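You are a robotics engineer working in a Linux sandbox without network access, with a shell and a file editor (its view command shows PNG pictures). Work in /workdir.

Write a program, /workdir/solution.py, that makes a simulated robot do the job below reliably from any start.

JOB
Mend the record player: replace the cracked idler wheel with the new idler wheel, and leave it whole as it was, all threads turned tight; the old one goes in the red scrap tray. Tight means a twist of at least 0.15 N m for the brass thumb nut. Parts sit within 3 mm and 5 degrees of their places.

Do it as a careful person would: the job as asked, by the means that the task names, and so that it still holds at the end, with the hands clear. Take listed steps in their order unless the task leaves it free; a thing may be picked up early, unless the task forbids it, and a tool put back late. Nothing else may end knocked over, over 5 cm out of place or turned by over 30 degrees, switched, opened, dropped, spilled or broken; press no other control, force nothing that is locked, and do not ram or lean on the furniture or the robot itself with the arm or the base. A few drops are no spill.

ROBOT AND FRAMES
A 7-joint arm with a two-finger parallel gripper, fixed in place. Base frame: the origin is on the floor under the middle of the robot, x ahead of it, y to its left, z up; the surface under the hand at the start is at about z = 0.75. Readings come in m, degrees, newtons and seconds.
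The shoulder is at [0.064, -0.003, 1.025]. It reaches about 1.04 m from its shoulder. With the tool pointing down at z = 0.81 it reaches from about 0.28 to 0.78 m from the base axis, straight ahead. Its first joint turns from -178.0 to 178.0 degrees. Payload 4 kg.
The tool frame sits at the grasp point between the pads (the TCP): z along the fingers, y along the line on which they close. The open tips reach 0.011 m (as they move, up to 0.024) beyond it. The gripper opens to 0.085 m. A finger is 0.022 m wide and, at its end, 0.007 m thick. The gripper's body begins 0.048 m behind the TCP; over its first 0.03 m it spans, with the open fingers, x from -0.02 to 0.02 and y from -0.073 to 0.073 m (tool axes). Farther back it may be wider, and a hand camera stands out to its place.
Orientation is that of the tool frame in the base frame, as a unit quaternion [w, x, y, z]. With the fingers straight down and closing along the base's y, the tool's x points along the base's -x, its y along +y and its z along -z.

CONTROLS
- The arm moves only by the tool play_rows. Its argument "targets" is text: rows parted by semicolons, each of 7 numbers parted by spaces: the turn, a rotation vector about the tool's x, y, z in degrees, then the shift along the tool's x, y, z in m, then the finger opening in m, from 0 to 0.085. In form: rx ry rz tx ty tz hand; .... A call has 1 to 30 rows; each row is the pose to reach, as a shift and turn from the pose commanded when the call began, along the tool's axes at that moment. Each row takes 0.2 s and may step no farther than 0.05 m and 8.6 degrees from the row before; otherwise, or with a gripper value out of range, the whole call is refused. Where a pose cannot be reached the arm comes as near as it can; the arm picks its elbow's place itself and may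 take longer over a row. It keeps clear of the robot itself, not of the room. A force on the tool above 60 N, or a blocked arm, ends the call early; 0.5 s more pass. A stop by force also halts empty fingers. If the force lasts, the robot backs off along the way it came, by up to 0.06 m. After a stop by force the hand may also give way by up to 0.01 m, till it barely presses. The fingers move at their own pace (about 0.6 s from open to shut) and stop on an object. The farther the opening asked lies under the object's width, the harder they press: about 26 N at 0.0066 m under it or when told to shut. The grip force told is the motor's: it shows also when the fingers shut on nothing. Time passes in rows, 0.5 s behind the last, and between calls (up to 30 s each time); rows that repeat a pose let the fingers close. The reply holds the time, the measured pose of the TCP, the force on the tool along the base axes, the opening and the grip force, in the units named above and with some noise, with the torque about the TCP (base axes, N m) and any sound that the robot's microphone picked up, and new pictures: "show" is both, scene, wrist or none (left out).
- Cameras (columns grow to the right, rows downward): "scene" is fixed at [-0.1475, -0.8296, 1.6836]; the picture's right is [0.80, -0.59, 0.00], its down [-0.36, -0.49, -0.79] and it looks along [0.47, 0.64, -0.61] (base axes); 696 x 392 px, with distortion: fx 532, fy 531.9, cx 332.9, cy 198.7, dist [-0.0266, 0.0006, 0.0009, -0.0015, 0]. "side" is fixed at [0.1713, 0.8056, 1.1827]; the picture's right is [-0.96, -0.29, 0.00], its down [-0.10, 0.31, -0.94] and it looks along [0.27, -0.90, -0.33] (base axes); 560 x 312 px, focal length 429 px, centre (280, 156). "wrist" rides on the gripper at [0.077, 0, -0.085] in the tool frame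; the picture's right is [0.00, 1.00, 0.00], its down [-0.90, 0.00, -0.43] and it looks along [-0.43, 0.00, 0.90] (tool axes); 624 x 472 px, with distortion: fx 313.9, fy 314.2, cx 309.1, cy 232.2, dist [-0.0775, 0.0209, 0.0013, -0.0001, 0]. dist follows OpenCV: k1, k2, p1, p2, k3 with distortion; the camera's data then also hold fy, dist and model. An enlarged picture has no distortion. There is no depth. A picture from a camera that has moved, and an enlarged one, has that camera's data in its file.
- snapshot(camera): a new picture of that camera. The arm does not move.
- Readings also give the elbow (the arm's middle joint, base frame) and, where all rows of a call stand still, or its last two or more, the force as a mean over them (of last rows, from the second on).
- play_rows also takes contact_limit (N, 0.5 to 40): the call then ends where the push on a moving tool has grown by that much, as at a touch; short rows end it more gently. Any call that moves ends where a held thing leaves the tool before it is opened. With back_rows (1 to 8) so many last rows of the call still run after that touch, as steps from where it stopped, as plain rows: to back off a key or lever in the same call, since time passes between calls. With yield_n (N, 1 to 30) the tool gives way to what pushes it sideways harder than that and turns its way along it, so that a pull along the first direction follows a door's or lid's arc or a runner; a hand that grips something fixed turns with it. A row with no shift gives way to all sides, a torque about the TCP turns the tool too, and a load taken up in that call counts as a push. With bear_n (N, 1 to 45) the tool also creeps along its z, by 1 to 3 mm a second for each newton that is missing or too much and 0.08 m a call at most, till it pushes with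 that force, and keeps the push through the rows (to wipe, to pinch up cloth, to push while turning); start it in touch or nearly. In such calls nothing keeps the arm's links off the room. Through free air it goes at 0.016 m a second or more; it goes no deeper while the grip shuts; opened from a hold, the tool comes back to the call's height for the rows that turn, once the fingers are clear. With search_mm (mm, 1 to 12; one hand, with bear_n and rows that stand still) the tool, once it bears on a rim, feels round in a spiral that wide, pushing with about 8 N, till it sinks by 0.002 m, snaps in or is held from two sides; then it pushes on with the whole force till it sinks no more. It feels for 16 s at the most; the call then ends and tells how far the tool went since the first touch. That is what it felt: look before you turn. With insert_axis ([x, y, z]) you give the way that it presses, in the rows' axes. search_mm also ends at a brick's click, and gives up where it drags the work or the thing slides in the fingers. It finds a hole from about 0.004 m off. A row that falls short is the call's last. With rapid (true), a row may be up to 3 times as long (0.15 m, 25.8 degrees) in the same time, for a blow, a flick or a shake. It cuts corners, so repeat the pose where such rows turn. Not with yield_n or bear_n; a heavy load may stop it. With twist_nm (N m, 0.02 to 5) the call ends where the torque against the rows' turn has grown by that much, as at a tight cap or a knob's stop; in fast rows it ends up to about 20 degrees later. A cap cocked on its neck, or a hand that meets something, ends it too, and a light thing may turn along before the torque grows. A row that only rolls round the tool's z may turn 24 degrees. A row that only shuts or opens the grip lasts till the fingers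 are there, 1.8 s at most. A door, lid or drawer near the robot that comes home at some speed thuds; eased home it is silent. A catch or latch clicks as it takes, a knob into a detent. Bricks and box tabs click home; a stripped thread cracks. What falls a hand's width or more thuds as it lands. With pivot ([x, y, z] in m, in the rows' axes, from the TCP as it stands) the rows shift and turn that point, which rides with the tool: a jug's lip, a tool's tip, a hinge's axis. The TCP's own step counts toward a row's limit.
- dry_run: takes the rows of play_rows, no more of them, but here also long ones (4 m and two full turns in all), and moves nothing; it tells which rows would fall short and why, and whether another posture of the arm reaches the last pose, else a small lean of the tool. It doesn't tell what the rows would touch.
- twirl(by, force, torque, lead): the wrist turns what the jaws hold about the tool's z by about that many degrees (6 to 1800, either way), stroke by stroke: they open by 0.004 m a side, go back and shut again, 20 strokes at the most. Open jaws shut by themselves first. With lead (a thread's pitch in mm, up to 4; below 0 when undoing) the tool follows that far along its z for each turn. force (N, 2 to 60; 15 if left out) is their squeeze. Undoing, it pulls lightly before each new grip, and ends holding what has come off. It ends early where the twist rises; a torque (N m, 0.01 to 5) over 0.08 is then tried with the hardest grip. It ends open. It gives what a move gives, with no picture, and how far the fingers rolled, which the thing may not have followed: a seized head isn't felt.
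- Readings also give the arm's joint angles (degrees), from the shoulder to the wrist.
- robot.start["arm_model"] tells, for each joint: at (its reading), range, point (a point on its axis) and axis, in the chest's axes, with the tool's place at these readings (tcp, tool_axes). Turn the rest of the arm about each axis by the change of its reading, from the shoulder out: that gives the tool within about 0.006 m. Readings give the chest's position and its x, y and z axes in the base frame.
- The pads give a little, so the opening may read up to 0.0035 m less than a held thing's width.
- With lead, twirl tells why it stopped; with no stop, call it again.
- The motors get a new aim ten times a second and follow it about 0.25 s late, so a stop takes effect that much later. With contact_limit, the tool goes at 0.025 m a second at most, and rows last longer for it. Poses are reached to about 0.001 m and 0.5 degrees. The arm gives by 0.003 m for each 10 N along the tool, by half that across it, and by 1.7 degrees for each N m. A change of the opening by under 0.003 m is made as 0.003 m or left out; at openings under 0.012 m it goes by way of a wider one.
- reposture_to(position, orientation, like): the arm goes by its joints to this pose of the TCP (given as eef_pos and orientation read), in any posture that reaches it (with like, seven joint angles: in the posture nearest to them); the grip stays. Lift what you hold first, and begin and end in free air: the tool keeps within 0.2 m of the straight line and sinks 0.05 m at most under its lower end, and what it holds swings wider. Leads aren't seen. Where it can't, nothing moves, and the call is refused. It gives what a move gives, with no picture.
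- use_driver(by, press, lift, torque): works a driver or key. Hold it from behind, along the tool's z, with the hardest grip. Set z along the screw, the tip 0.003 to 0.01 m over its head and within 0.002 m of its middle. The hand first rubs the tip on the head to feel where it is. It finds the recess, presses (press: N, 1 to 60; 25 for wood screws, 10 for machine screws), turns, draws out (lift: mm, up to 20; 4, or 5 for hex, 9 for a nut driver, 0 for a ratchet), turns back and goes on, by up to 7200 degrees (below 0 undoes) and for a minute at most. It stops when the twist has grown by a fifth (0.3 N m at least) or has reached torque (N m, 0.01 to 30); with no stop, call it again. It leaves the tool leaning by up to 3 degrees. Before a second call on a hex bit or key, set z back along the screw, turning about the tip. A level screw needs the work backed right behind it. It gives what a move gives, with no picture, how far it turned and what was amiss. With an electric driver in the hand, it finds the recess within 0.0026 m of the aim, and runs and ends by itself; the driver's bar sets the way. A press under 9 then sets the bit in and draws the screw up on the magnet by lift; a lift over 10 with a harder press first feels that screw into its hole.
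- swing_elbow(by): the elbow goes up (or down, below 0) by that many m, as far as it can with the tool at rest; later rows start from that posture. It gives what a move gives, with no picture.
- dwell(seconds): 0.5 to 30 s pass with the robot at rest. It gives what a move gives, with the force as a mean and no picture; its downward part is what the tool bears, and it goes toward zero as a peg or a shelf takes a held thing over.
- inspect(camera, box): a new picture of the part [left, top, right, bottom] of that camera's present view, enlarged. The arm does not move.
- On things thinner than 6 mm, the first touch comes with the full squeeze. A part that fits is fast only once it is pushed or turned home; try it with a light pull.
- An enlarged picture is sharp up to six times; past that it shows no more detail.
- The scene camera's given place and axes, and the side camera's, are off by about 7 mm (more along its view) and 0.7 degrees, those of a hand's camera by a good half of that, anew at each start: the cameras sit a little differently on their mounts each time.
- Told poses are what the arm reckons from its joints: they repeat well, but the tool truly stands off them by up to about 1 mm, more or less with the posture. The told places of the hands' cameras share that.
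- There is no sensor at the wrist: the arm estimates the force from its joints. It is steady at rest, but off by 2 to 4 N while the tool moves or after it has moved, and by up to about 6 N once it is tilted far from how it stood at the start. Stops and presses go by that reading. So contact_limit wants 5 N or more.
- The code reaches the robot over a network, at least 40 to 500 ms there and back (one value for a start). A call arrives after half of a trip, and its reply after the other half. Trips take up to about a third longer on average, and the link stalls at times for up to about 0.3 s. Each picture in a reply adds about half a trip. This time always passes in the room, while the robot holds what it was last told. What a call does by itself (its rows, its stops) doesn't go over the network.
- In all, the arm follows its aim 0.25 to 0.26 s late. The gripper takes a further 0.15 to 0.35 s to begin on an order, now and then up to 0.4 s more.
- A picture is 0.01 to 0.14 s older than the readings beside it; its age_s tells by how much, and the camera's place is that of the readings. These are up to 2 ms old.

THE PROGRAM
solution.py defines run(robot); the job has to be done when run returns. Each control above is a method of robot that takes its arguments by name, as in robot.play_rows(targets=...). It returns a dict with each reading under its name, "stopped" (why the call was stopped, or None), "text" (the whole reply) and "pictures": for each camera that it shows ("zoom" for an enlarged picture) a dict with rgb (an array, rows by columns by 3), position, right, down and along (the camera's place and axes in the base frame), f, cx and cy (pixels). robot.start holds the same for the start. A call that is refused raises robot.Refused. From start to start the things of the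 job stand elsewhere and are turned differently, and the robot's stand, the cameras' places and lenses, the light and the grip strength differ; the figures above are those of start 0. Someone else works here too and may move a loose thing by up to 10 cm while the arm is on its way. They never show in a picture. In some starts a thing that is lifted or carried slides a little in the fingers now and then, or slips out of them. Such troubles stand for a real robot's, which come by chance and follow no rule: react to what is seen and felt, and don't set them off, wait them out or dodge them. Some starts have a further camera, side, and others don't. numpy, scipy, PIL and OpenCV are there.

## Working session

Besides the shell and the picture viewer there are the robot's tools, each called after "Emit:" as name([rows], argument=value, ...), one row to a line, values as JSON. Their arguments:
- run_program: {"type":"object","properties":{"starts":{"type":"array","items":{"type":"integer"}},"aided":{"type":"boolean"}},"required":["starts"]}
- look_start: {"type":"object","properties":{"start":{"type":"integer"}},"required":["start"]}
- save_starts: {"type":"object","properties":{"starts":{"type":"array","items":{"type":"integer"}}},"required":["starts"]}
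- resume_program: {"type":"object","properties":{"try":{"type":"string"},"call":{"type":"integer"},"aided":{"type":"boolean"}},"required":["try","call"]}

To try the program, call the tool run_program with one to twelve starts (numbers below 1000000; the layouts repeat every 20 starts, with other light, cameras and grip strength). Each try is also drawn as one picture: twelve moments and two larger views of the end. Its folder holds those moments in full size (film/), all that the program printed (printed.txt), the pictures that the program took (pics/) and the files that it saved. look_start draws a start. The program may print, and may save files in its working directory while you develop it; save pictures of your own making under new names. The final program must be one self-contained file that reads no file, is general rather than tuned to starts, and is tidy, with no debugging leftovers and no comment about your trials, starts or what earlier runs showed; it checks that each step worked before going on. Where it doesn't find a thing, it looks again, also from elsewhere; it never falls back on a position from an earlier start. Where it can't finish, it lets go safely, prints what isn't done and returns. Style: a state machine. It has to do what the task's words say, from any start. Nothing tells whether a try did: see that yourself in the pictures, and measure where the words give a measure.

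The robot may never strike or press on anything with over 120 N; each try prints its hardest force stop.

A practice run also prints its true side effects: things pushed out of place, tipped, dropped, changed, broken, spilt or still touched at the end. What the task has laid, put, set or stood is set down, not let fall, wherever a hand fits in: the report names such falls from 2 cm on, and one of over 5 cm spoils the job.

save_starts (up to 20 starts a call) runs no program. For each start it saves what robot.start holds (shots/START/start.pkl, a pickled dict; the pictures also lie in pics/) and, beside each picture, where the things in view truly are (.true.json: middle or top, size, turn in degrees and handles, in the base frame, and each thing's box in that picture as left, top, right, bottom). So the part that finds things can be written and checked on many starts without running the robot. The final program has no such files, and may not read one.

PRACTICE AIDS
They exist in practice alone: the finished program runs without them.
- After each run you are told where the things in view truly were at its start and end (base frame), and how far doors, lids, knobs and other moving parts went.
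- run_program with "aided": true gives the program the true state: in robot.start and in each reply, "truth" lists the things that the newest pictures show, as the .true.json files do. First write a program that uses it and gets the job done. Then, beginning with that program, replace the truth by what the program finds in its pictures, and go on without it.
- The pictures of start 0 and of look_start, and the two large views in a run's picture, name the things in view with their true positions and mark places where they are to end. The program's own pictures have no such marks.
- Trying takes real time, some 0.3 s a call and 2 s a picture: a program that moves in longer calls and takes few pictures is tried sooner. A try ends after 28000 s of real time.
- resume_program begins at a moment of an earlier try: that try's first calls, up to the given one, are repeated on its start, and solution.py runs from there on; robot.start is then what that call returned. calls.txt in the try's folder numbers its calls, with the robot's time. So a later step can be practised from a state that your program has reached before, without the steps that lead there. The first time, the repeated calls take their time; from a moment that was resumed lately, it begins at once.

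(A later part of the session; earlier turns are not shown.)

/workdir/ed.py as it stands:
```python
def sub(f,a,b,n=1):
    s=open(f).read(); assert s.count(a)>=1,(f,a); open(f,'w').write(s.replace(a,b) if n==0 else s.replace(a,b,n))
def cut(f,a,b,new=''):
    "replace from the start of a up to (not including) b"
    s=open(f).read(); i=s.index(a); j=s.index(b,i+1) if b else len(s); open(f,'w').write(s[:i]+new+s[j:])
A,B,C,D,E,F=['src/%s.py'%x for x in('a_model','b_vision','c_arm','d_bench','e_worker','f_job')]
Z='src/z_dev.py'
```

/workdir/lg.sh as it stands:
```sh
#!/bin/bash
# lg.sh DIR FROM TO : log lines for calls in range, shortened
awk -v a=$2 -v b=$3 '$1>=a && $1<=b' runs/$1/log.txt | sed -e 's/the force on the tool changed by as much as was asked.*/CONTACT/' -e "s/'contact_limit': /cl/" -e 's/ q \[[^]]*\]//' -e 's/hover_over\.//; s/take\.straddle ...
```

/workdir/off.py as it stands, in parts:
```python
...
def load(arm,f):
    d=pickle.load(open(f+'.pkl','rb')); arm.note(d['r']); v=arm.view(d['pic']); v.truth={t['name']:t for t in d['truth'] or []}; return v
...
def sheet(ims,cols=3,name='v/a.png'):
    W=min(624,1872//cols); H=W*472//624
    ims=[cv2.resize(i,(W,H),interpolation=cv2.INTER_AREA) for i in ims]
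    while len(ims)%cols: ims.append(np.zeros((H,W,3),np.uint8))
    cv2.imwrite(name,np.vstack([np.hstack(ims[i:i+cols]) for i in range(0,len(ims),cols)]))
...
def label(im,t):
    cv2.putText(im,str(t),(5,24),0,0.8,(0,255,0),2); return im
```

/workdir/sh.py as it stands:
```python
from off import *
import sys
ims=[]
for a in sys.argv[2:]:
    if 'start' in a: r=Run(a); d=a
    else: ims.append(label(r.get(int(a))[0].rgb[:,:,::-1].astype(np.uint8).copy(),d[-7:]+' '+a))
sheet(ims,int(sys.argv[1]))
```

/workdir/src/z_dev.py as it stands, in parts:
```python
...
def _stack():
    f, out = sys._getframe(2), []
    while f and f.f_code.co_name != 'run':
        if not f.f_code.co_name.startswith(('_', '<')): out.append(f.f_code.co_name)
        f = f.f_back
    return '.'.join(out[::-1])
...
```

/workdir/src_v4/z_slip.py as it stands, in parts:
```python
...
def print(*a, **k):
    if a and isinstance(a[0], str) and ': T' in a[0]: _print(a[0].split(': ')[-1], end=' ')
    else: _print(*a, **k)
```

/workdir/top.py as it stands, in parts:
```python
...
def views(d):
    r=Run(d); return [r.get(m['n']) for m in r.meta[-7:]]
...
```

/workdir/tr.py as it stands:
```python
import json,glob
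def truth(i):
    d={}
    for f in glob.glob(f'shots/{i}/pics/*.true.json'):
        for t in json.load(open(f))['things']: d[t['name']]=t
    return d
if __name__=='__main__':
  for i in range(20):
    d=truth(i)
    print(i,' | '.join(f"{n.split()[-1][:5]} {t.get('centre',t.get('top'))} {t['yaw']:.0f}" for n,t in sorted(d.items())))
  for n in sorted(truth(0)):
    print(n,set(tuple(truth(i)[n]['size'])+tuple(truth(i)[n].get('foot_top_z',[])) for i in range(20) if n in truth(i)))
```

Emit:
run_program(starts=[212,213,214,215,216,217,218,219,220,221,223,225], aided=true)

```text
start 212: the program ran to its end; ended at 650 s after 220 calls; force stops 0; side effects: none; picture: runs/030_start212/film.png
truly, at the start (base frame, m): portable record player middle [0.426, 0.007, 0.815], turned -86.0 degrees; new idler wheel middle [0.582, 0.258, 0.771], turned -177.0 degrees; record platter middle [0.428, 0.052, 0.846], turned -86.0 degrees; brass thumb nut middle [0.428, 0.052, 0.873], turned -86.0 degrees; red scrap tray top [0.564, -0.295, 0.754], turned -77.0 degrees
truly, at the end (base frame, m): portable record player middle [0.426, 0.007, 0.815], turned -86.0 degrees; new idler wheel middle [0.388, 0.014, 0.83], turned 151.0 degrees; record platter middle [0.428, 0.052, 0.846], turned -97.0 degrees; brass thumb nut middle [0.428, 0.052, 0.873], turned 180.0 degrees; cracked idler wheel middle [0.565, -0.294, 0.758], turned -119.0 degrees; red scrap tray top [0.564, -0.295, 0.754], turned -77.0 degrees; record player leaflet middle [0.76, -0.01, 0.883], turned -90.0 degrees; spares board middle [0.582, 0.258, 0.762], turned -87.0 degrees
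The record player is mended.
calls 220 sim 650 real 1307

start 213: the program ran to its end; ended at 699 s after 219 calls; force stops 0; side effects: none; picture: runs/030_start213/film.png
truly, at the start (base frame, m): portable record player middle [0.41, 0.006, 0.815], turned -88.0 degrees; new idler wheel middle [0.585, 0.258, 0.771], turned -176.0 degrees; record platter middle [0.414, 0.051, 0.846], turned -88.0 degrees; brass thumb nut middle [0.414, 0.051, 0.873], turned -88.0 degrees; red scrap tray top [0.588, -0.316, 0.754], turned -83.0 degrees; red scrap tray middle [0.588, -0.316, 0.764], turned -83.0 degrees
truly, at the end (base frame, m): portable record player middle [0.41, 0.006, 0.815], turned -88.0 degrees; record platter middle [0.414, 0.051, 0.846], turned -89.0 degrees; brass thumb nut middle [0.414, 0.051, 0.873], turned 163.0 degrees; cracked idler wheel middle [0.588, -0.316, 0.758], turned -122.0 degrees; red scrap tray top [0.589, -0.316, 0.754], turned -83.0 degrees; spares board middle [0.585, 0.258, 0.762], turned -86.0 degrees; record player leaflet middle [0.768, -0.015, 0.883], turned -87.0 degrees
The record player is mended.
calls 219 sim 699 real 1331

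start 214: the program ran to its end; ended at 1048 s after 366 calls; force stops 0; side effects: none; picture: runs/030_start214/film.png
truly, at the start (base frame, m): portable record player middle [0.383, -0.105, 0.815], turned -84.0 degrees; new idler wheel middle [0.632, 0.199, 0.771], turned -161.0 degrees; record platter middle [0.383, -0.059, 0.846], turned -84.0 degrees; brass thumb nut middle [0.383, -0.059, 0.873], turned -84.0 degrees; red scrap tray top [0.564, -0.358, 0.754], turned -79.0 degrees
truly, at the end (base frame, m): portable record player middle [0.382, -0.104, 0.815], turned -84.0 degrees; new idler wheel middle [0.345, -0.099, 0.83], turned -150.0 degrees; record platter middle [0.383, -0.059, 0.846], turned -84.0 degrees; brass thumb nut middle [0.383, -0.059, 0.873], turned 105.0 degrees; cracked idler wheel middle [0.565, -0.356, 0.758], turned -101.0 degrees; red scrap tray top [0.564, -0.358, 0.754], turned -79.0 degrees; record player leaflet middle [0.768, -0.105, 0.883], turned -92.0 degrees
[70] Could not find the new wheel, the scrap tray and room for the platter: not all of them show
[117] Could not find the new wheel, the scrap tray and room for the platter: not all of them show
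The record player is mended.
calls 366 sim 1048 real 1718

start 215: the program ran to its end; ended at 650 s after 220 calls; force stops 0; side effects: none; picture: runs/030_start215/film.png
truly, at the start (base frame, m): portable record player middle [0.355, 0.397, 0.815], turned -38.0 degrees; new idler wheel middle [0.389, 0.658, 0.771], turned -135.0 degrees; record platter middle [0.322, 0.429, 0.846], turned -38.0 degrees; brass thumb nut middle [0.322, 0.429, 0.873], turned -38.0 degrees; red scrap tray top [0.749, 0.229, 0.754], turned -72.0 degrees; spares board middle [0.389, 0.658, 0.762], turned -45.0 degrees
truly, at the end (base frame, m): portable record player middle [0.354, 0.397, 0.815], turned -38.0 degrees; new idler wheel middle [0.324, 0.374, 0.83], turned -143.0 degrees; record platter middle [0.322, 0.429, 0.846], turned -39.0 degrees; brass thumb nut middle [0.322, 0.429, 0.873], turned 158.0 degrees; cracked idler wheel middle [0.749, 0.229, 0.758], turned -75.0 degrees; red scrap tray top [0.749, 0.229, 0.754], turned -72.0 degrees; spares board middle [0.389, 0.658, 0.762], turned -45.0 degrees
The record player is mended.
calls 220 sim 650 real 1225

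start 216: the program ran to its end; ended at 719 s after 228 calls; force stops 0; side effects: none; picture: runs/030_start216/film.png
truly, at the start (base frame, m): portable record player middle [0.423, 0.385, 0.815], turned -47.0 degrees; new idler wheel middle [0.344, 0.695, 0.771], turned -130.0 degrees; record platter middle [0.396, 0.421, 0.846], turned -47.0 degrees; brass thumb nut middle [0.396, 0.421, 0.873], turned -47.0 degrees; red scrap tray top [0.709, 0.298, 0.754], turned -75.0 degrees
truly, at the end (base frame, m): portable record player middle [0.423, 0.385, 0.815], turned -47.0 degrees; record platter middle [0.396, 0.421, 0.846], turned -47.0 degrees; brass thumb nut middle [0.396, 0.421, 0.873], turned 110.0 degrees; cracked idler wheel middle [0.709, 0.298, 0.758], turned -76.0 degrees; red scrap tray top [0.71, 0.298, 0.754], turned -75.0 degrees; record player leaflet middle [0.653, 0.639, 0.883], turned -46.0 degrees; spares board middle [0.343, 0.696, 0.762], turned -40.0 degrees
[115] Could not put the cracked wheel in the scrap tray: nothing was felt under the cracked idler wheel
The record player is mended.
calls 228 sim 719 real 1295

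start 217: the program ran to its end; ended at 693 s after 217 calls; force stops 0; side effects: none; picture: runs/030_start217/film.png
truly, at the start (base frame, m): portable record player middle [0.377, -0.025, 0.815], turned -86.0 degrees; new idler wheel middle [0.586, 0.249, 0.771], turned 175.0 degrees; record platter middle [0.379, 0.021, 0.846], turned -86.0 degrees; brass thumb nut middle [0.379, 0.021, 0.873], turned -86.0 degrees; red scrap tray top [0.564, -0.315, 0.754], turned -69.0 degrees; spares board middle [0.586, 0.249, 0.762], turned -95.0 degrees
truly, at the end (base frame, m): portable record player middle [0.377, -0.024, 0.815], turned -86.0 degrees; new idler wheel middle [0.339, -0.017, 0.83], turned 143.0 degrees; record platter middle [0.379, 0.021, 0.846], turned -87.0 degrees; brass thumb nut middle [0.379, 0.021, 0.873], turned -173.0 degrees; cracked idler wheel middle [0.564, -0.314, 0.758], turned -114.0 degrees; red scrap tray top [0.564, -0.315, 0.754], turned -69.0 degrees; spares board middle [0.586, 0.249, 0.762], turned -95.0 degrees; record player leaflet middle [0.76, -0.01, 0.883], turned -90.0 degrees
The record player is mended.
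calls 217 sim 693 real 1252

start 218: the program ran to its end; ended at 675 s after 218 calls; force stops 0; side effects: none; picture: runs/030_start218/film.png
truly, at the start (base frame, m): portable record player middle [0.424, 0.298, 0.815], turned -48.0 degrees; new idler wheel middle [0.35, 0.543, 0.771], turned -134.0 degrees; record platter middle [0.397, 0.335, 0.846], turned -48.0 degrees; brass thumb nut middle [0.397, 0.335, 0.873], turned -48.0 degrees; red scrap tray top [0.699, 0.167, 0.754], turned -48.0 degrees; red scrap tray middle [0.699, 0.167, 0.764], turned -48.0 degrees
truly, at the end (base frame, m): portable record player middle [0.424, 0.298, 0.815], turned -48.0 degrees; new idler wheel middle [0.39, 0.28, 0.83], turned -155.0 degrees; record platter middle [0.397, 0.335, 0.846], turned -48.0 degrees; brass thumb nut middle [0.397, 0.335, 0.873], turned 153.0 degrees; cracked idler wheel middle [0.7, 0.167, 0.758], turned -73.0 degrees; red scrap tray top [0.699, 0.167, 0.754], turned -48.0 degrees; record player leaflet middle [0.644, 0.499, 0.883], turned -45.0 degrees; spares board middle [0.35, 0.543, 0.762], turned -44.0 degrees
The record player is mended.
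calls 218 sim 675 real 1247

start 219: the program ran to its end; ended at 682 s after 219 calls; force stops 0; side effects: none; picture: runs/030_start219/film.png
truly, at the start (base frame, m): portable record player middle [0.339, 0.404, 0.815], turned -35.0 degrees; new idler wheel middle [0.227, 0.668, 0.771], turned -125.0 degrees; record platter middle [0.305, 0.434, 0.846], turned -35.0 degrees; brass thumb nut middle [0.305, 0.434, 0.873], turned -35.0 degrees; red scrap tray top [0.593, 0.27, 0.754], turned -46.0 degrees
truly, at the end (base frame, m): portable record player middle [0.339, 0.404, 0.815], turned -35.0 degrees; new idler wheel middle [0.31, 0.379, 0.83], turned -145.0 degrees; record platter middle [0.305, 0.434, 0.846], turned -35.0 degrees; brass thumb nut middle [0.305, 0.434, 0.873], turned 160.0 degrees; cracked idler wheel middle [0.595, 0.271, 0.758], turned -65.0 degrees; red scrap tray top [0.593, 0.27, 0.754], turned -46.0 degrees; record player leaflet middle [0.529, 0.623, 0.883], turned -43.0 degrees; spares board middle [0.227, 0.668, 0.762], turned -35.0 degrees
The record player is mended.
calls 219 sim 682 real 1267

start 220: the program ran to its end; ended at 665 s after 224 calls; force stops 0; side effects: none; picture: runs/030_start220/film.png
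truly, at the start (base frame, m): portable record player middle [0.388, -0.012, 0.815], turned -97.0 degrees; new idler wheel middle [0.59, 0.29, 0.771], turned 180.0 degrees; record platter middle [0.399, 0.032, 0.846], turned -97.0 degrees; brass thumb nut middle [0.399, 0.032, 0.873], turned -97.0 degrees; red scrap tray top [0.582, -0.27, 0.754], turned -109.0 degrees; record player leaflet middle [0.762, 0.042, 0.883], turned -91.0 degrees; red scrap tray middle [0.582, -0.27, 0.764], turned -109.0 degrees; spares board middle [0.59, 0.29, 0.762], turned -90.0 degrees
truly, at the end (base frame, m): portable record player middle [0.388, -0.011, 0.815], turned -97.0 degrees; new idler wheel middle [0.352, 0.003, 0.83], turned 152.0 degrees; record platter middle [0.399, 0.033, 0.846], turned -98.0 degrees; brass thumb nut middle [0.399, 0.033, 0.873], turned 174.0 degrees; cracked idler wheel middle [0.582, -0.269, 0.758], turned -125.0 degrees; red scrap tray top [0.582, -0.27, 0.754], turned -109.0 degrees; record player leaflet middle [0.762, 0.042, 0.883], turned -91.0 degrees; spares board middle [0.59, 0.289, 0.762], turned -90.0 degrees
The record player is mended.
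calls 224 sim 664 real 1299

start 221: the program ran to its end; ended at 721 s after 217 calls; force stops 0; side effects: none; picture: runs/030_start221/film.png
truly, at the start (base frame, m): portable record player middle [0.388, -0.086, 0.815], turned -96.0 degrees; new idler wheel middle [0.583, 0.24, 0.771], turned 173.0 degrees; record platter middle [0.398, -0.041, 0.846], turned -96.0 degrees; brass thumb nut middle [0.398, -0.041, 0.873], turned -96.0 degrees; red scrap tray top [0.59, -0.27, 0.754], turned -90.0 degrees; spares board middle [0.583, 0.24, 0.762], turned -97.0 degrees; record player leaflet middle [0.76, -0.01, 0.883], turned -90.0 degrees
truly, at the end (base frame, m): portable record player middle [0.388, -0.086, 0.815], turned -96.0 degrees; new idler wheel middle [0.352, -0.072, 0.83], turned 134.0 degrees; record platter middle [0.397, -0.042, 0.846], turned -97.0 degrees; brass thumb nut middle [0.397, -0.041, 0.873], turned 2.0 degrees; cracked idler wheel middle [0.594, -0.271, 0.758], turned -110.0 degrees; red scrap tray top [0.59, -0.27, 0.754], turned -90.0 degrees; record player leaflet middle [0.76, -0.01, 0.883], turned -90.0 degrees; red scrap tray middle [0.59, -0.27, 0.764], turned -90.0 degrees
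The record player is mended.
calls 217 sim 721 real 1278

start 223: the program ran to its end; ended at 731 s after 219 calls; force stops 0; side effects: none; picture: runs/030_start223/film.png
truly, at the start (base frame, m): portable record player middle [0.377, 0.442, 0.815], turned -41.0 degrees; new idler wheel middle [0.286, 0.717, 0.771], turned -134.0 degrees; record platter middle [0.347, 0.476, 0.846], turned -41.0 degrees; brass thumb nut middle [0.347, 0.476, 0.873], turned -41.0 degrees; red scrap tray top [0.618, 0.296, 0.754], turned -52.0 degrees
truly, at the end (base frame, m): portable record player middle [0.377, 0.442, 0.815], turned -41.0 degrees; new idler wheel middle [0.346, 0.421, 0.83], turned -150.0 degrees; record platter middle [0.347, 0.476, 0.846], turned -46.0 degrees; brass thumb nut middle [0.347, 0.476, 0.873], turned 128.0 degrees; cracked idler wheel middle [0.62, 0.296, 0.758], turned -70.0 degrees; red scrap tray top [0.619, 0.296, 0.754], turned -52.0 degrees; record player leaflet middle [0.597, 0.625, 0.883], turned -47.0 degrees; spares board middle [0.286, 0.717, 0.762], turned -44.0 degrees
The record player is mended.
calls 219 sim 731 real 1389

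start 225: the program ran to its end; ended at 641 s after 222 calls; force stops 0; side effects: none; picture: runs/030_start225/film.png
truly, at the start (base frame, m): portable record player middle [0.485, -0.067, 0.815], turned -85.0 degrees; new idler wheel middle [0.589, 0.2, 0.771], turned 175.0 degrees; record platter middle [0.486, -0.022, 0.846], turned -85.0 degrees; brass thumb nut middle [0.486, -0.022, 0.873], turned -85.0 degrees; red scrap tray top [0.591, -0.364, 0.754], turned -95.0 degrees; spares board middle [0.589, 0.2, 0.762], turned -95.0 degrees; record player leaflet middle [0.76, -0.06, 0.883], turned -90.0 degrees
truly, at the end (base frame, m): portable record player middle [0.485, -0.067, 0.815], turned -85.0 degrees; new idler wheel middle [0.447, -0.061, 0.83], turned 145.0 degrees; record platter middle [0.486, -0.022, 0.846], turned -84.0 degrees; brass thumb nut middle [0.486, -0.022, 0.873], turned 151.0 degrees; cracked idler wheel middle [0.592, -0.364, 0.758], turned -111.0 degrees; red scrap tray top [0.591, -0.364, 0.754], turned -95.0 degrees; record player leaflet middle [0.76, -0.06, 0.883], turned -90.0 degrees; spares board middle [0.588, 0.2, 0.762], turned -95.0 degrees
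The record player is mended.
calls 222 sim 640 real 1291
```

```bash
cd /workdir; python - <<'P'
from ed import *
sub(Z,"if not f.f_code.co_name.startswith(('_', '<')):","if not f.f_code.co_name.startswith(('_', '<', 'attempt')):")
P
grep -n "PICK\|SETBACK\|STATE\|tray \|player " runs/030_start214/log.txt | head -50 | cut -c1-170; echo; ./lg.sh 030_start216 105 125 220
```

```text
1:  0    0.0 STATE FIND_PLAYER
5:  7    9.7 STATE CALIBRATE
17: 22   32.8   player [383.2 -59.5 819.6] -85.00000000000001 mount [0.1 -0.2 4.7]
18: 22   32.8 STATE SURVEY
21: 26   37.3   PICK new idler wheel True [(0.9, 0)] [631.6 198.1 769.8] 0 | true [632.0 199.0 771.0] 0
52: 70  130.4 SETBACK not all of them show
54: 71  131.9 STATE SURVEY
86:117  228.9 SETBACK not all of them show
88:118  230.3 STATE SURVEY
109:149  299.5   tray [564.4 -357.2 753.6] 100.30484580993652 rest [-383.6 166.0 -28.0]
110:149  299.5 STATE REMOVE_NUT
149:187  539.6 STATE REMOVE_PLATTER
167:204  567.9 STATE REMOVE_CAP
184:220  588.7 STATE SCRAP_OLD_WHEEL
204:241  618.4 STATE FIT_NEW_WHEEL
211:251  633.7   PICK new idler wheel True [None, None, (1.0, 0)] [631.5 198.4 771.0] 0 | true [632.0 199.0 771.0] 0
220:260  686.2   PICK new idler wheel False [] None None | true [632.0 199.0 771.0] 0
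223:263  702.9   PICK new idler wheel False [] None None | true [632.0 199.0 771.0] 0
226:267  725.9   PICK new idler wheel True [(0.83, 0)] [631.4 197.2 770.2] 0 | true [632.0 199.0 771.0] 0
244:284  774.1 STATE FIT_CAP
263:302  794.8 STATE FIT_PLATTER
280:318  824.2 STATE FIT_NUT
296:333  844.8 STATE TIGHTEN_NUT

105  359.3 attempt.str.move 2  [387.1 365.0 874.5] F [-0.5, 1.8, -0.5] g 0.066 0.2  
106  361.2 attempt.str.feel 2 {cl6.0} [387.3 363.6 847.5] F [0.6, 1.0, -0.1] g 0.066 0.1  
107  363.2 attempt.take.close_on.set_opening.play 1  [386.7 363.8 848.4] F [-1.6, 2.8, 1.3] g 0.0496 33.3  
108  365.3 attempt.take.lift 2 {cl30} [387.0 364.0 879.2] F [0.0, 1.8, 1.2] g 0.0496 33.8  
109  370.6 attempt.set_down.bring_over.travel 22  [644.5 308.1 842.5] F [-0.4, 1.2, -0.3] g 0.0492 32.8  
110  372.4 attempt.set_down.bring_over.travel 5  [705.4 295.1 832.3] F [-1.6, 1.5, 0.4] g 0.0492 32.7  
111  373.7 attempt.set_down.bring_over.travel.move 2  [705.9 296.6 832.2] F [-1.6, 1.5, -0.9] g 0.0492 32.7  
113  373.7   HOLD cracked idler wheel slid(tool) [-0.3 0.0 0.1] tilt 0.3 | err(tool) [-0.4 0.1 2.2] tilt 1
114  376.1 attempt.set_down.bring_over.move 2  [706.1 296.4 833.1] F [0.0, 2.3, 0.8] g 0.0492 32.4  
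115  379.5 attempt.set_down.feel 4 {cl6.0} [706.0 296.3 776.4] F [-2.0, 1.1, 5.7] g 0.0492 32.7  
115  379.5 SETBACK nothing was felt under the cracked idler wheel
116  380.9 attempt.recover.rise_to.move 3  [706.3 296.1 801.1] F [0.5, 1.9, 0.2] g 0.0492 32.5  
116  380.9 STATE SCRAP_OLD_WHEEL
117  382.5 attempt.set_down.bring_over.travel.move 3  [705.5 296.9 832.3] F [-0.1, 2.8, 0.7] g 0.0492 32.3  
119  382.5   HOLD cracked idler wheel slid(tool) [0.0 -0.0 -0.1] tilt 0.3 | err(tool) [-0.5 -0.5 2.0] tilt 1
120  384.9 attempt.set_down.bring_over.move 2  [705.9 296.5 832.4] F [-1.0, 2.8, -0.4] g 0.0492 32.8  
121  388.5 attempt.set_down.feel 4 {cl6.0} [705.5 296.3 776.8] F [-1.4, 2.2, 1.5] g 0.0492 32.0 stopped in row 4: CONTACT
122  390.0 attempt.set_down.let_go.set_opening.play 1  [705.5 296.3 776.8] F [-1.1, 2.6, 0.7] g 0.0664 0.1  
123  391.2 attempt.set_down.let_go 2  [706.1 296.5 803.2] F [-0.1, 0.3, -0.1] g 0.0664 0.1  
124  391.2   LOOK cracked idler wheel True [(0.84, 0)] moved [0.2 0.3 0.2] tilt 0.2 pin None | err [-0.2 -0.1 -0.4] tilt 0
125  394.6 attempt.search_tray.lookouts.look_down_on.rise_to.move 10  [706.3 295.7 1069.4] F [-0.2, 2.0, 0.6] g 0.0852 0.3  
```

```bash
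cd /workdir; ./lg.sh 030_start214 241 272 200; python - <<'P'
import pickle
for v in pickle.load(open('runs/030_start214/views.pkl','rb')):
    if 22<v['n']<72 or 241<v['n']<275: print(v['n'],v['tag'].split('.')[-2:],v['tray'] is not None,v['grey'].round(),end=' | ')
P
```

```text
241  618.4 STATE FIT_NEW_WHEEL
242  624.2 attempt.slide_on.str.travel 22  [627.4 196.4 1069.9] F [-0.1, -0.3, -1.0] g 0.0665 0.0  
243  625.0 attempt.slide_on.str.travel 1  [627.3 196.8 1069.8] F [-0.9, 0.6, -0.6] g 0.0665 0.0  
244  627.7 attempt.slide_on.str.travel.move 10  [630.1 197.0 814.8] F [0.4, 0.1, -0.5] g 0.0665 0.0  
245  627.7   LOOK new idler wheel False [None] | err [-0.4 -0.9 -1.2] tilt 0
246  632.3 attempt.slide_on.str.search.lookouts.look_down_on.rise_to.move 10  [629.2 196.0 1069.8] F [0.1, 0.8, -0.8] g 0.0853 0.1  
247  633.7 attempt.slide_on.str.search.lookouts.look_down_on.move 3  [657.9 207.4 1069.9] F [-0.1, 0.0, 0.6] g 0.0853 0.0  
251  633.7   PICK new idler wheel True [None, None, (1.0, 0)] [631.5 198.4 771.0] 0 | true [632.0 199.0 771.0] 0
252  671.7 attempt.slide_on.str.travel 11  [629.2 197.5 1068.9] F [-1.1, -0.4, -0.7] g 0.0665 0.1  
253  674.3 attempt.slide_on.str.travel.move 10  [628.2 196.6 816.2] F [-1.2, -0.3, -0.6] g 0.0665 0.1  
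254  674.3   LOOK new idler wheel False [(0.49, 64)] | err [-0.5 -0.6 -0.0] tilt 0
255  679.0 attempt.slide_on.str.travel 5  [642.1 200.8 825.0] F [-1.0, -0.7, -1.3] g 0.0665 0.0  
256  680.1 attempt.slide_on.str.travel.move 2  [642.6 200.6 812.0] F [-0.6, -0.1, 0.4] g 0.0665 0.2  
257  680.1   LOOK new idler wheel False [None] | err [-0.0 -1.0 -1.3] tilt 0
258  685.0 attempt.slide_on.str.search.lookouts.look_down_on.rise_to.move 10  [642.2 200.6 1071.1] F [-1.5, -1.1, -0.4] g 0.0853 0.2  
259  686.2 attempt.slide_on.str.search.lookouts.look_down_on.move 3  [671.9 209.7 1068.7] F [-1.2, 0.7, -0.1] g 0.0853 0.0  
260  686.2   PICK new idler wheel False [] None None | true [632.0 199.0 771.0] 0
261  701.9 attempt.slide_on.str.search.lookouts.look_down_on.rise_to.move 2  [671.9 210.1 1070.1] F [-1.3, -0.3, -0.1] g 0.0853 0.1  
262  702.9 attempt.slide_on.str.search.lookouts.look_down_on.move 2  [687.5 197.7 1069.0] F [-0.3, -0.9, -0.9] g 0.0853 0.0  
263  702.9   PICK new idler wheel False [] None None | true [632.0 199.0 771.0] 0
264  723.7 attempt.slide_on.str.search.lookouts.look_down_on.rise_to.move 2  [688.0 197.5 1070.0] F [0.4, -0.4, -1.1] g 0.0853 0.1  
265  725.9 attempt.slide_on.str.search.lookouts.look_down_on.move 8  [488.0 179.4 1069.4] F [-0.3, 0.3, -0.1] g 0.0853 0.0  
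267  725.9   PICK new idler wheel True [(0.83, 0)] [631.4 197.2 770.2] 0 | true [632.0 199.0 771.0] 0
268  749.1 attempt.slide_on.str.travel 12  [629.0 199.9 1069.5] F [0.2, 0.1, -0.2] g 0.0665 0.0  
269  751.8 attempt.slide_on.str.travel.move 10  [629.3 198.8 814.9] F [-0.5, 0.5, 0.0] g 0.0665 0.1  
270  751.8   LOOK new idler wheel True [(0.97, 0)] moved [0.3 1.3 -0.0] tilt 0.3 pin None | err [-0.2 -0.5 -0.9] tilt 0
271  753.7 attempt.slide_on.str.move 2  [629.5 199.9 815.1] F [-1.5, -0.3, -0.5] g 0.0665 0.0  
272  755.4 attempt.slide_on.str.feel 2 {cl6.0} [628.8 199.7 788.9] F [0.0, -1.4, 0.2] g 0.0665 0.0  
25 ['survey', 'look'] False [104.  90.  78.] | 26 ['sighting_near', 'zoom'] False [104.  90.  78.] | 29 ['survey', 'look'] False [104.  90.  78.] | 32 ['survey', 'look'] True [104.  90.  78.] | 35 ['survey', 'look'] True [104.  90.  78.] | 39 ['survey', 'look'] True [104.  90.  78.] | 43 ['survey', 'look'] True [104.  90.  78.] | 46 ['survey', 'look'] True [104.  90.  78.] | 49 ['survey', 'look'] True [104.  90.  78.] | 51 ['survey', 'look'] True [104.  90.  78.] | 54 ['survey', 'look'] True [104.  90.  78.] | 58 ['survey', 'look'] True [104.  90.  78.] | 61 ['survey', 'look'] True [104.  90.  78.] | 63 ['survey', 'look'] True [104.  90.  78.] | 66 ['survey', 'look'] True [104.  90.  78.] | 70 ['survey', 'look'] True [104.  90.  78.] | 245 ['sighting_near', 'zoom'] True [104.  90.  78.] | 248 ['search', 'zoom'] True [104.  90.  78.] | 249 ['sighting_near', 'zoom'] True [104.  90.  78.] | 250 ['sighting_near', 'zoom'] True [104.  90.  78.] | 251 ['sighting_near', 'zoom'] True [104.  90.  78.] | 254 ['sighting_near', 'zoom'] True [104.  90.  78.] | 257 ['sighting_near', 'zoom'] True [104.  90.  78.] | 260 ['search', 'zoom'] True [104.  90.  78.] | 263 ['search', 'zoom']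 True [104.  90.  78.] | 266 ['search', 'zoom'] True [104.  90.  78.] | 267 ['sighting_near', 'zoom'] True [104.  90.  78.] | 270 ['sighting_near', 'zoom'] True [104.  90.  78.] | 
```

```bash
cd /workdir; python sh.py 3 030_start214 7 25 29 245 260 270; cat off.py | head -60
```

```text
from prog import *
import pickle,time
from tr import truth
class Fake:
    def __init__(s,i): s.start=pickle.load(open(f'shots/{i}/start.pkl','rb'))
def load(arm,f):
    d=pickle.load(open(f+'.pkl','rb')); arm.note(d['r']); v=arm.view(d['pic']); v.truth={t['name']:t for t in d['truth'] or []}; return v
def draw(v,rings,pose,im=None,col=(0,255,0)):
    im=v.rgb[:,:,::-1].astype(np.uint8).copy() if im is None else im
    for r in rings:
        mid=np.array([r.x,r.y,0]); facing=RING_RAYS@(pose.inward(v.camera.p)-mid)>r.radius
        pts=mid+r.radius*RING_RAYS+np.where(facing,r.bottom,r.top)[:,None]*UP
        for u in v.project(pose.outward(pts)): cv2.circle(im,(int(u[0]*16),int(u[1]*16)),14,col,-1,cv2.LINE_AA,4)
    return im
def sheet(ims,cols=3,name='v/a.png'):
    W=min(624,1872//cols); H=W*472//624
    ims=[cv2.resize(i,(W,H),interpolation=cv2.INTER_AREA) for i in ims]
    while len(ims)%cols: ims.append(np.zeros((H,W,3),np.uint8))
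    cv2.imwrite(name,np.vstack([np.hstack(ims[i:i+cols]) for i in range(0,len(ims),cols)]))
def mm(x): return np.round(np.asarray(x)*1000,1).tolist()
def setup(i):
    arm=Arm(Fake(i)); mp,mR,pp,pR,g=pickle.load(open(f'cal_{i}.pkl','rb')); arm.mount=Pose(mp,mR); b=Bench(); b.player=Pose(pp,pR); b.grey=g; return arm,b
def tp(v,name,h):
    for n,t in v.truth.items():
        if name in n and 'centre' in t: return Pose(np.array(t['centre'])+h/2*UP)
import glob,os
PARTS={p.name:p for p in (NUT,CAP,PLATTER,OLD_WHEEL,NEW_WHEEL)}
NAMES={NUT:'brass thumb nut',CAP:'keeper cap',PLATTER:'record platter',OLD_WHEEL:'cracked',NEW_WHEEL:'new idler'}
class Run:
    def __init__(s,d):
        s.d=d='runs/'+d; s.meta=pickle.load(open(d+'/views.pkl','rb'))
        fs=sorted([f for f in glob.glob(d+'/pics/*.png') if f.endswith(('wrist.png','zoom.png')) and not os.path.basename(f).startswith('000')],key=lambda f:int(os.path.basename(f).split('_')[0]))
        assert len(fs)>=len(s.meta),(len(fs),len(s.meta)); fs=fs[len(fs)-len(s.meta):]
        for m,f in zip(s.meta,fs): m['file']=f
        s.by={m['n']:m for m in s.meta}
    def get(s,n):
        m=s.by[n]; P=lambda x: None if x is None else Pose(*x)
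        v=View(dict(m['pic'],rgb=cv2.imread(m['file'])[:,:,::-1]),P(m['camera']),P(m['tool'])); v.truth={t['name']:t for t in m['truth']}; v.m=m
        b=Bench(); b.player=P(m['player']); b.tray=P(m['tray']); b.grey=m['grey']; b.places={PARTS[k]:P(x) for k,x in m['places'].items()}; v.hold=P(m['hold']); v.held=PARTS.get(m['held'])
        return v,b
def label(im,t):
    cv2.putText(im,str(t),(5,24),0,0.8,(0,255,0),2); return im
```

View /workdir/v/a.png

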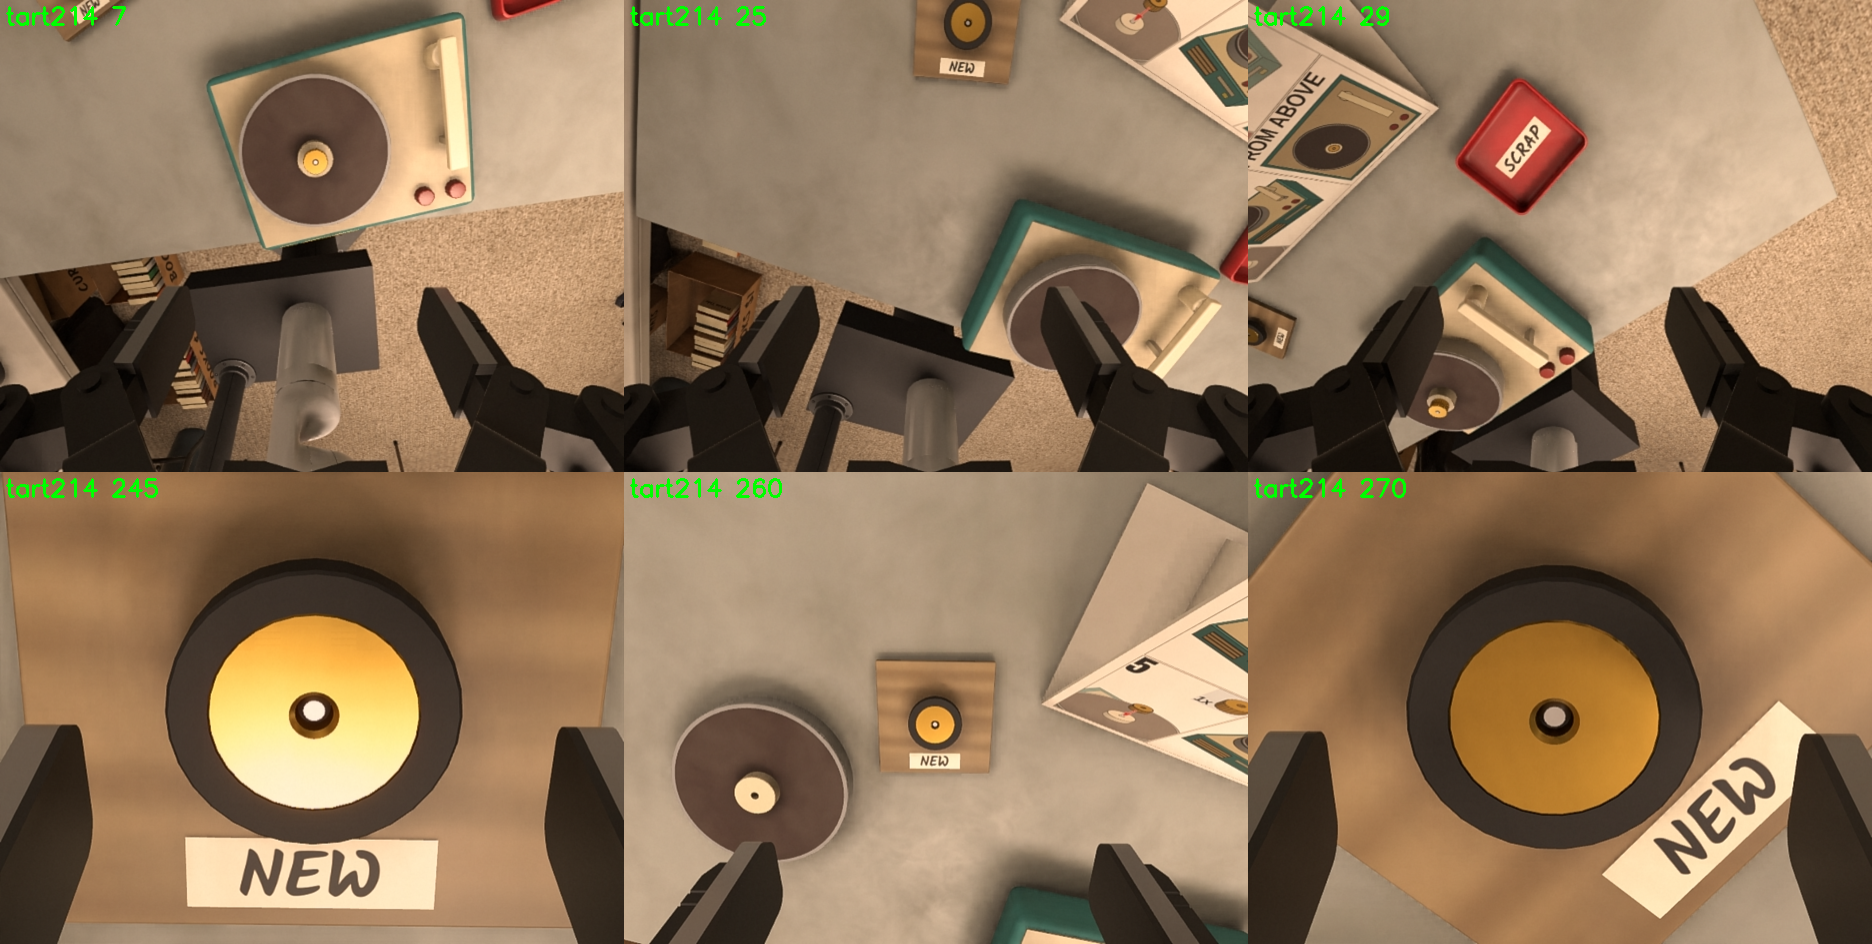

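Emit:
save_starts(starts=[300,301,302,303,304,305,306,307,308,309,310,311,312,313,314,315,316,317,318,319])

```text
shots/300: start.pkl, pics/000_scene.true.json, pics/000_wrist.true.json, pics/000_side.true.json
shots/301: start.pkl, pics/000_scene.true.json, pics/000_wrist.true.json, pics/000_side.true.json
shots/302: start.pkl, pics/000_scene.true.json, pics/000_wrist.true.json, pics/000_side.true.json
shots/303: start.pkl, pics/000_scene.true.json, pics/000_wrist.true.json, pics/000_side.true.json
shots/304: start.pkl, pics/000_scene.true.json, pics/000_wrist.true.json, pics/000_side.true.json
shots/305: start.pkl, pics/000_scene.true.json, pics/000_wrist.true.json, pics/000_side.true.json
shots/306: start.pkl, pics/000_scene.true.json, pics/000_wrist.true.json, pics/000_side.true.json
shots/307: start.pkl, pics/000_scene.true.json, pics/000_wrist.true.json, pics/000_side.true.json
shots/308: start.pkl, pics/000_scene.true.json, pics/000_wrist.true.json, pics/000_side.true.json
shots/309: start.pkl, pics/000_scene.true.json, pics/000_wrist.true.json, pics/000_side.true.json
shots/310: start.pkl, pics/000_scene.true.json, pics/000_wrist.true.json, pics/000_side.true.json
shots/311: start.pkl, pics/000_scene.true.json, pics/000_wrist.true.json, pics/000_side.true.json
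shots/312: start.pkl, pics/000_scene.true.json, pics/000_wrist.true.json, pics/000_side.true.json
shots/313: start.pkl, pics/000_scene.true.json, pics/000_wrist.true.json, pics/000_side.true.json
shots/314: start.pkl, pics/000_scene.true.json, pics/000_wrist.true.json, pics/000_side.true.json
shots/315: start.pkl, pics/000_scene.true.json, pics/000_wrist.true.json, pics/000_side.true.json
shots/316: start.pkl, pics/000_scene.true.json, pics/000_wrist.true.json, pics/000_side.true.json
shots/317: start.pkl, pics/000_scene.true.json, pics/000_wrist.true.json, pics/000_side.true.json
shots/318: start.pkl, pics/000_scene.true.json, pics/000_wrist.true.json, pics/000_side.true.json
shots/319: start.pkl, pics/000_scene.true.json, pics/000_wrist.true.json, pics/000_side.true.json
```

```bash
cd /workdir; ls shots shots/300 shots/300/pics; ls runs | wc -l; cat reg.py | head -30
```

```text
shots:
0
1
10
11
12
13
14
15
16
17
18
19
2
3
300
301
302
303
304
305
306
307
308
309
310
311
312
313
314
315
316
317
318
319
4
5
6
7
8
9

shots/300:
pics
start.pkl

shots/300/pics:
000_scene.json
000_scene.png
000_scene.true.json
000_side.json
000_side.png
000_side.true.json
000_wrist.json
000_wrist.png
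000_wrist.true.json
101
# regression of the fits on saved views: new against old and against the truth
from off import *
import old,sys,collections,re
def runs(*pre): return [os.path.basename(d) for p in pre for d in sorted(glob.glob(f'runs/{p}_start*'))]
def conv(v):
    o=old.View.__new__(old.View); o.__dict__.update(v.__dict__); o.camera=old.Pose(v.camera.p,v.camera.R); return o
OLD={p:getattr(old,n) for n,p in (('NUT',NUT),('CAP',CAP),('PLATTER',PLATTER),('OLD_WHEEL',OLD_WHEEL),('NEW_WHEEL',NEW_WHEEL))}
def looks(d):
    out={}
    for l in open(f'runs/{d}/log.txt'):
        m=re.match(r'\s*(\d+) +\S+ +(LOOK|HOLD) (thumb nut|keeper cap|platter|cracked idler wheel|new idler wheel)',l)
        if m: out[int(m.group(1))]=(m.group(2),PARTS[m.group(3)])
    return out
def true(v,part):
    for n,t in v.truth.items():
        if NAMES[part] in n and 'centre' in t: return np.array(t['centre']),t['tilt']
    return None,None
if __name__=='__main__':
    rng=np.random.default_rng(0); S=collections.defaultdict(list)
    for d in runs('014'):
        r=Run(d)
        for n,(kind,part) in looks(d).items():
            if n not in r.by: continue
            v,b=r.get(n); c,tilt=true(v,part)
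            if c is None or tilt>5: continue
            g=Pose(c+part.height/2*UP+rng.normal(size=3)*0.0005); spread=ANY_TILT
            m=fit_rings(v,part.rings,g,spread); o=old.fit_rings(conv(v),OLD[part].rings,old.Pose(g.p),spread)
            t=c+part.height/2*UP; s=unit(t-v.camera.p)
            S[kind,part.name].append([m.support,o.support,1e3*(m.pose.p-t)@s,1e3*(o.pose.p-t)@s,m.pose.tilt,o.pose.tilt,1e3*np.linalg.norm(np.cross(m.pose.p-o.pose.p,s))])
    for k,a in sorted(S.items()):
```

```bash
cd /workdir; python - <<'P'
from off import *
ims=[]
for i in range(300,320):
    for c in ('wrist','scene'):
        ims.append(label(cv2.resize(cv2.imread(f'shots/{i}/pics/000_{c}.png'),(624,472)),i))
sheet(ims,8)
import glob
seen={}
for d in sorted(glob.glob('runs/0[123]*_start*')):
    try: m=pickle.load(open(d+'/views.pkl','rb'))
    except: continue
    g=[x['grey'] for x in m if x['grey'] is not None]
    if g: seen[int(d.split('start')[1])]=np.round(g[-1]).astype(int).tolist()
print(sorted(seen.items(),key=lambda kv:kv[1][0]/kv[1][2]))
P
```

```text
[(9, [177, 189, 190]), (219, [126, 133, 133]), (105, [170, 178, 179]), (225, [149, 154, 155]), (102, [181, 187, 181]), (218, [184, 183, 183]), (106, [168, 174, 165]), (221, [153, 154, 150]), (19, [198, 200, 194]), (15, [190, 191, 186]), (104, [185, 184, 180]), (110, [162, 163, 157]), (8, [161, 160, 156]), (103, [150, 151, 145]), (5, [184, 183, 177]), (4, [147, 149, 140]), (63, [147, 146, 140]), (16, [166, 165, 157]), (111, [160, 159, 151]), (0, [155, 156, 146]), (107, [194, 193, 182]), (7, [161, 158, 151]), (212, [168, 164, 157]), (3, [173, 173, 161]), (10, [136, 136, 126]), (216, [174, 173, 161]), (86, [171, 169, 158]), (18, [207, 206, 191]), (213, [173, 168, 158]), (223, [154, 151, 140]), (17, [185, 181, 168]), (100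, [161, 158, 146]), (2, [184, 177, 166]), (6, [173, 170, 156]), (108, [168, 166, 151]), (11, [161, 154, 144]), (27, [168, 162, 150]), (215, [187, 178, 166]), (109, [185, 175, 163]), (14, [156, 155, 137]), (12, [179, 174, 157]), (217, [166, 160, 145]), (13, [165, 158, 142]), (41, [173, 164, 148]), (1, [145, 141, 124]), (220, [152, 143, 121]), (214, [104, 90, 78])]
```

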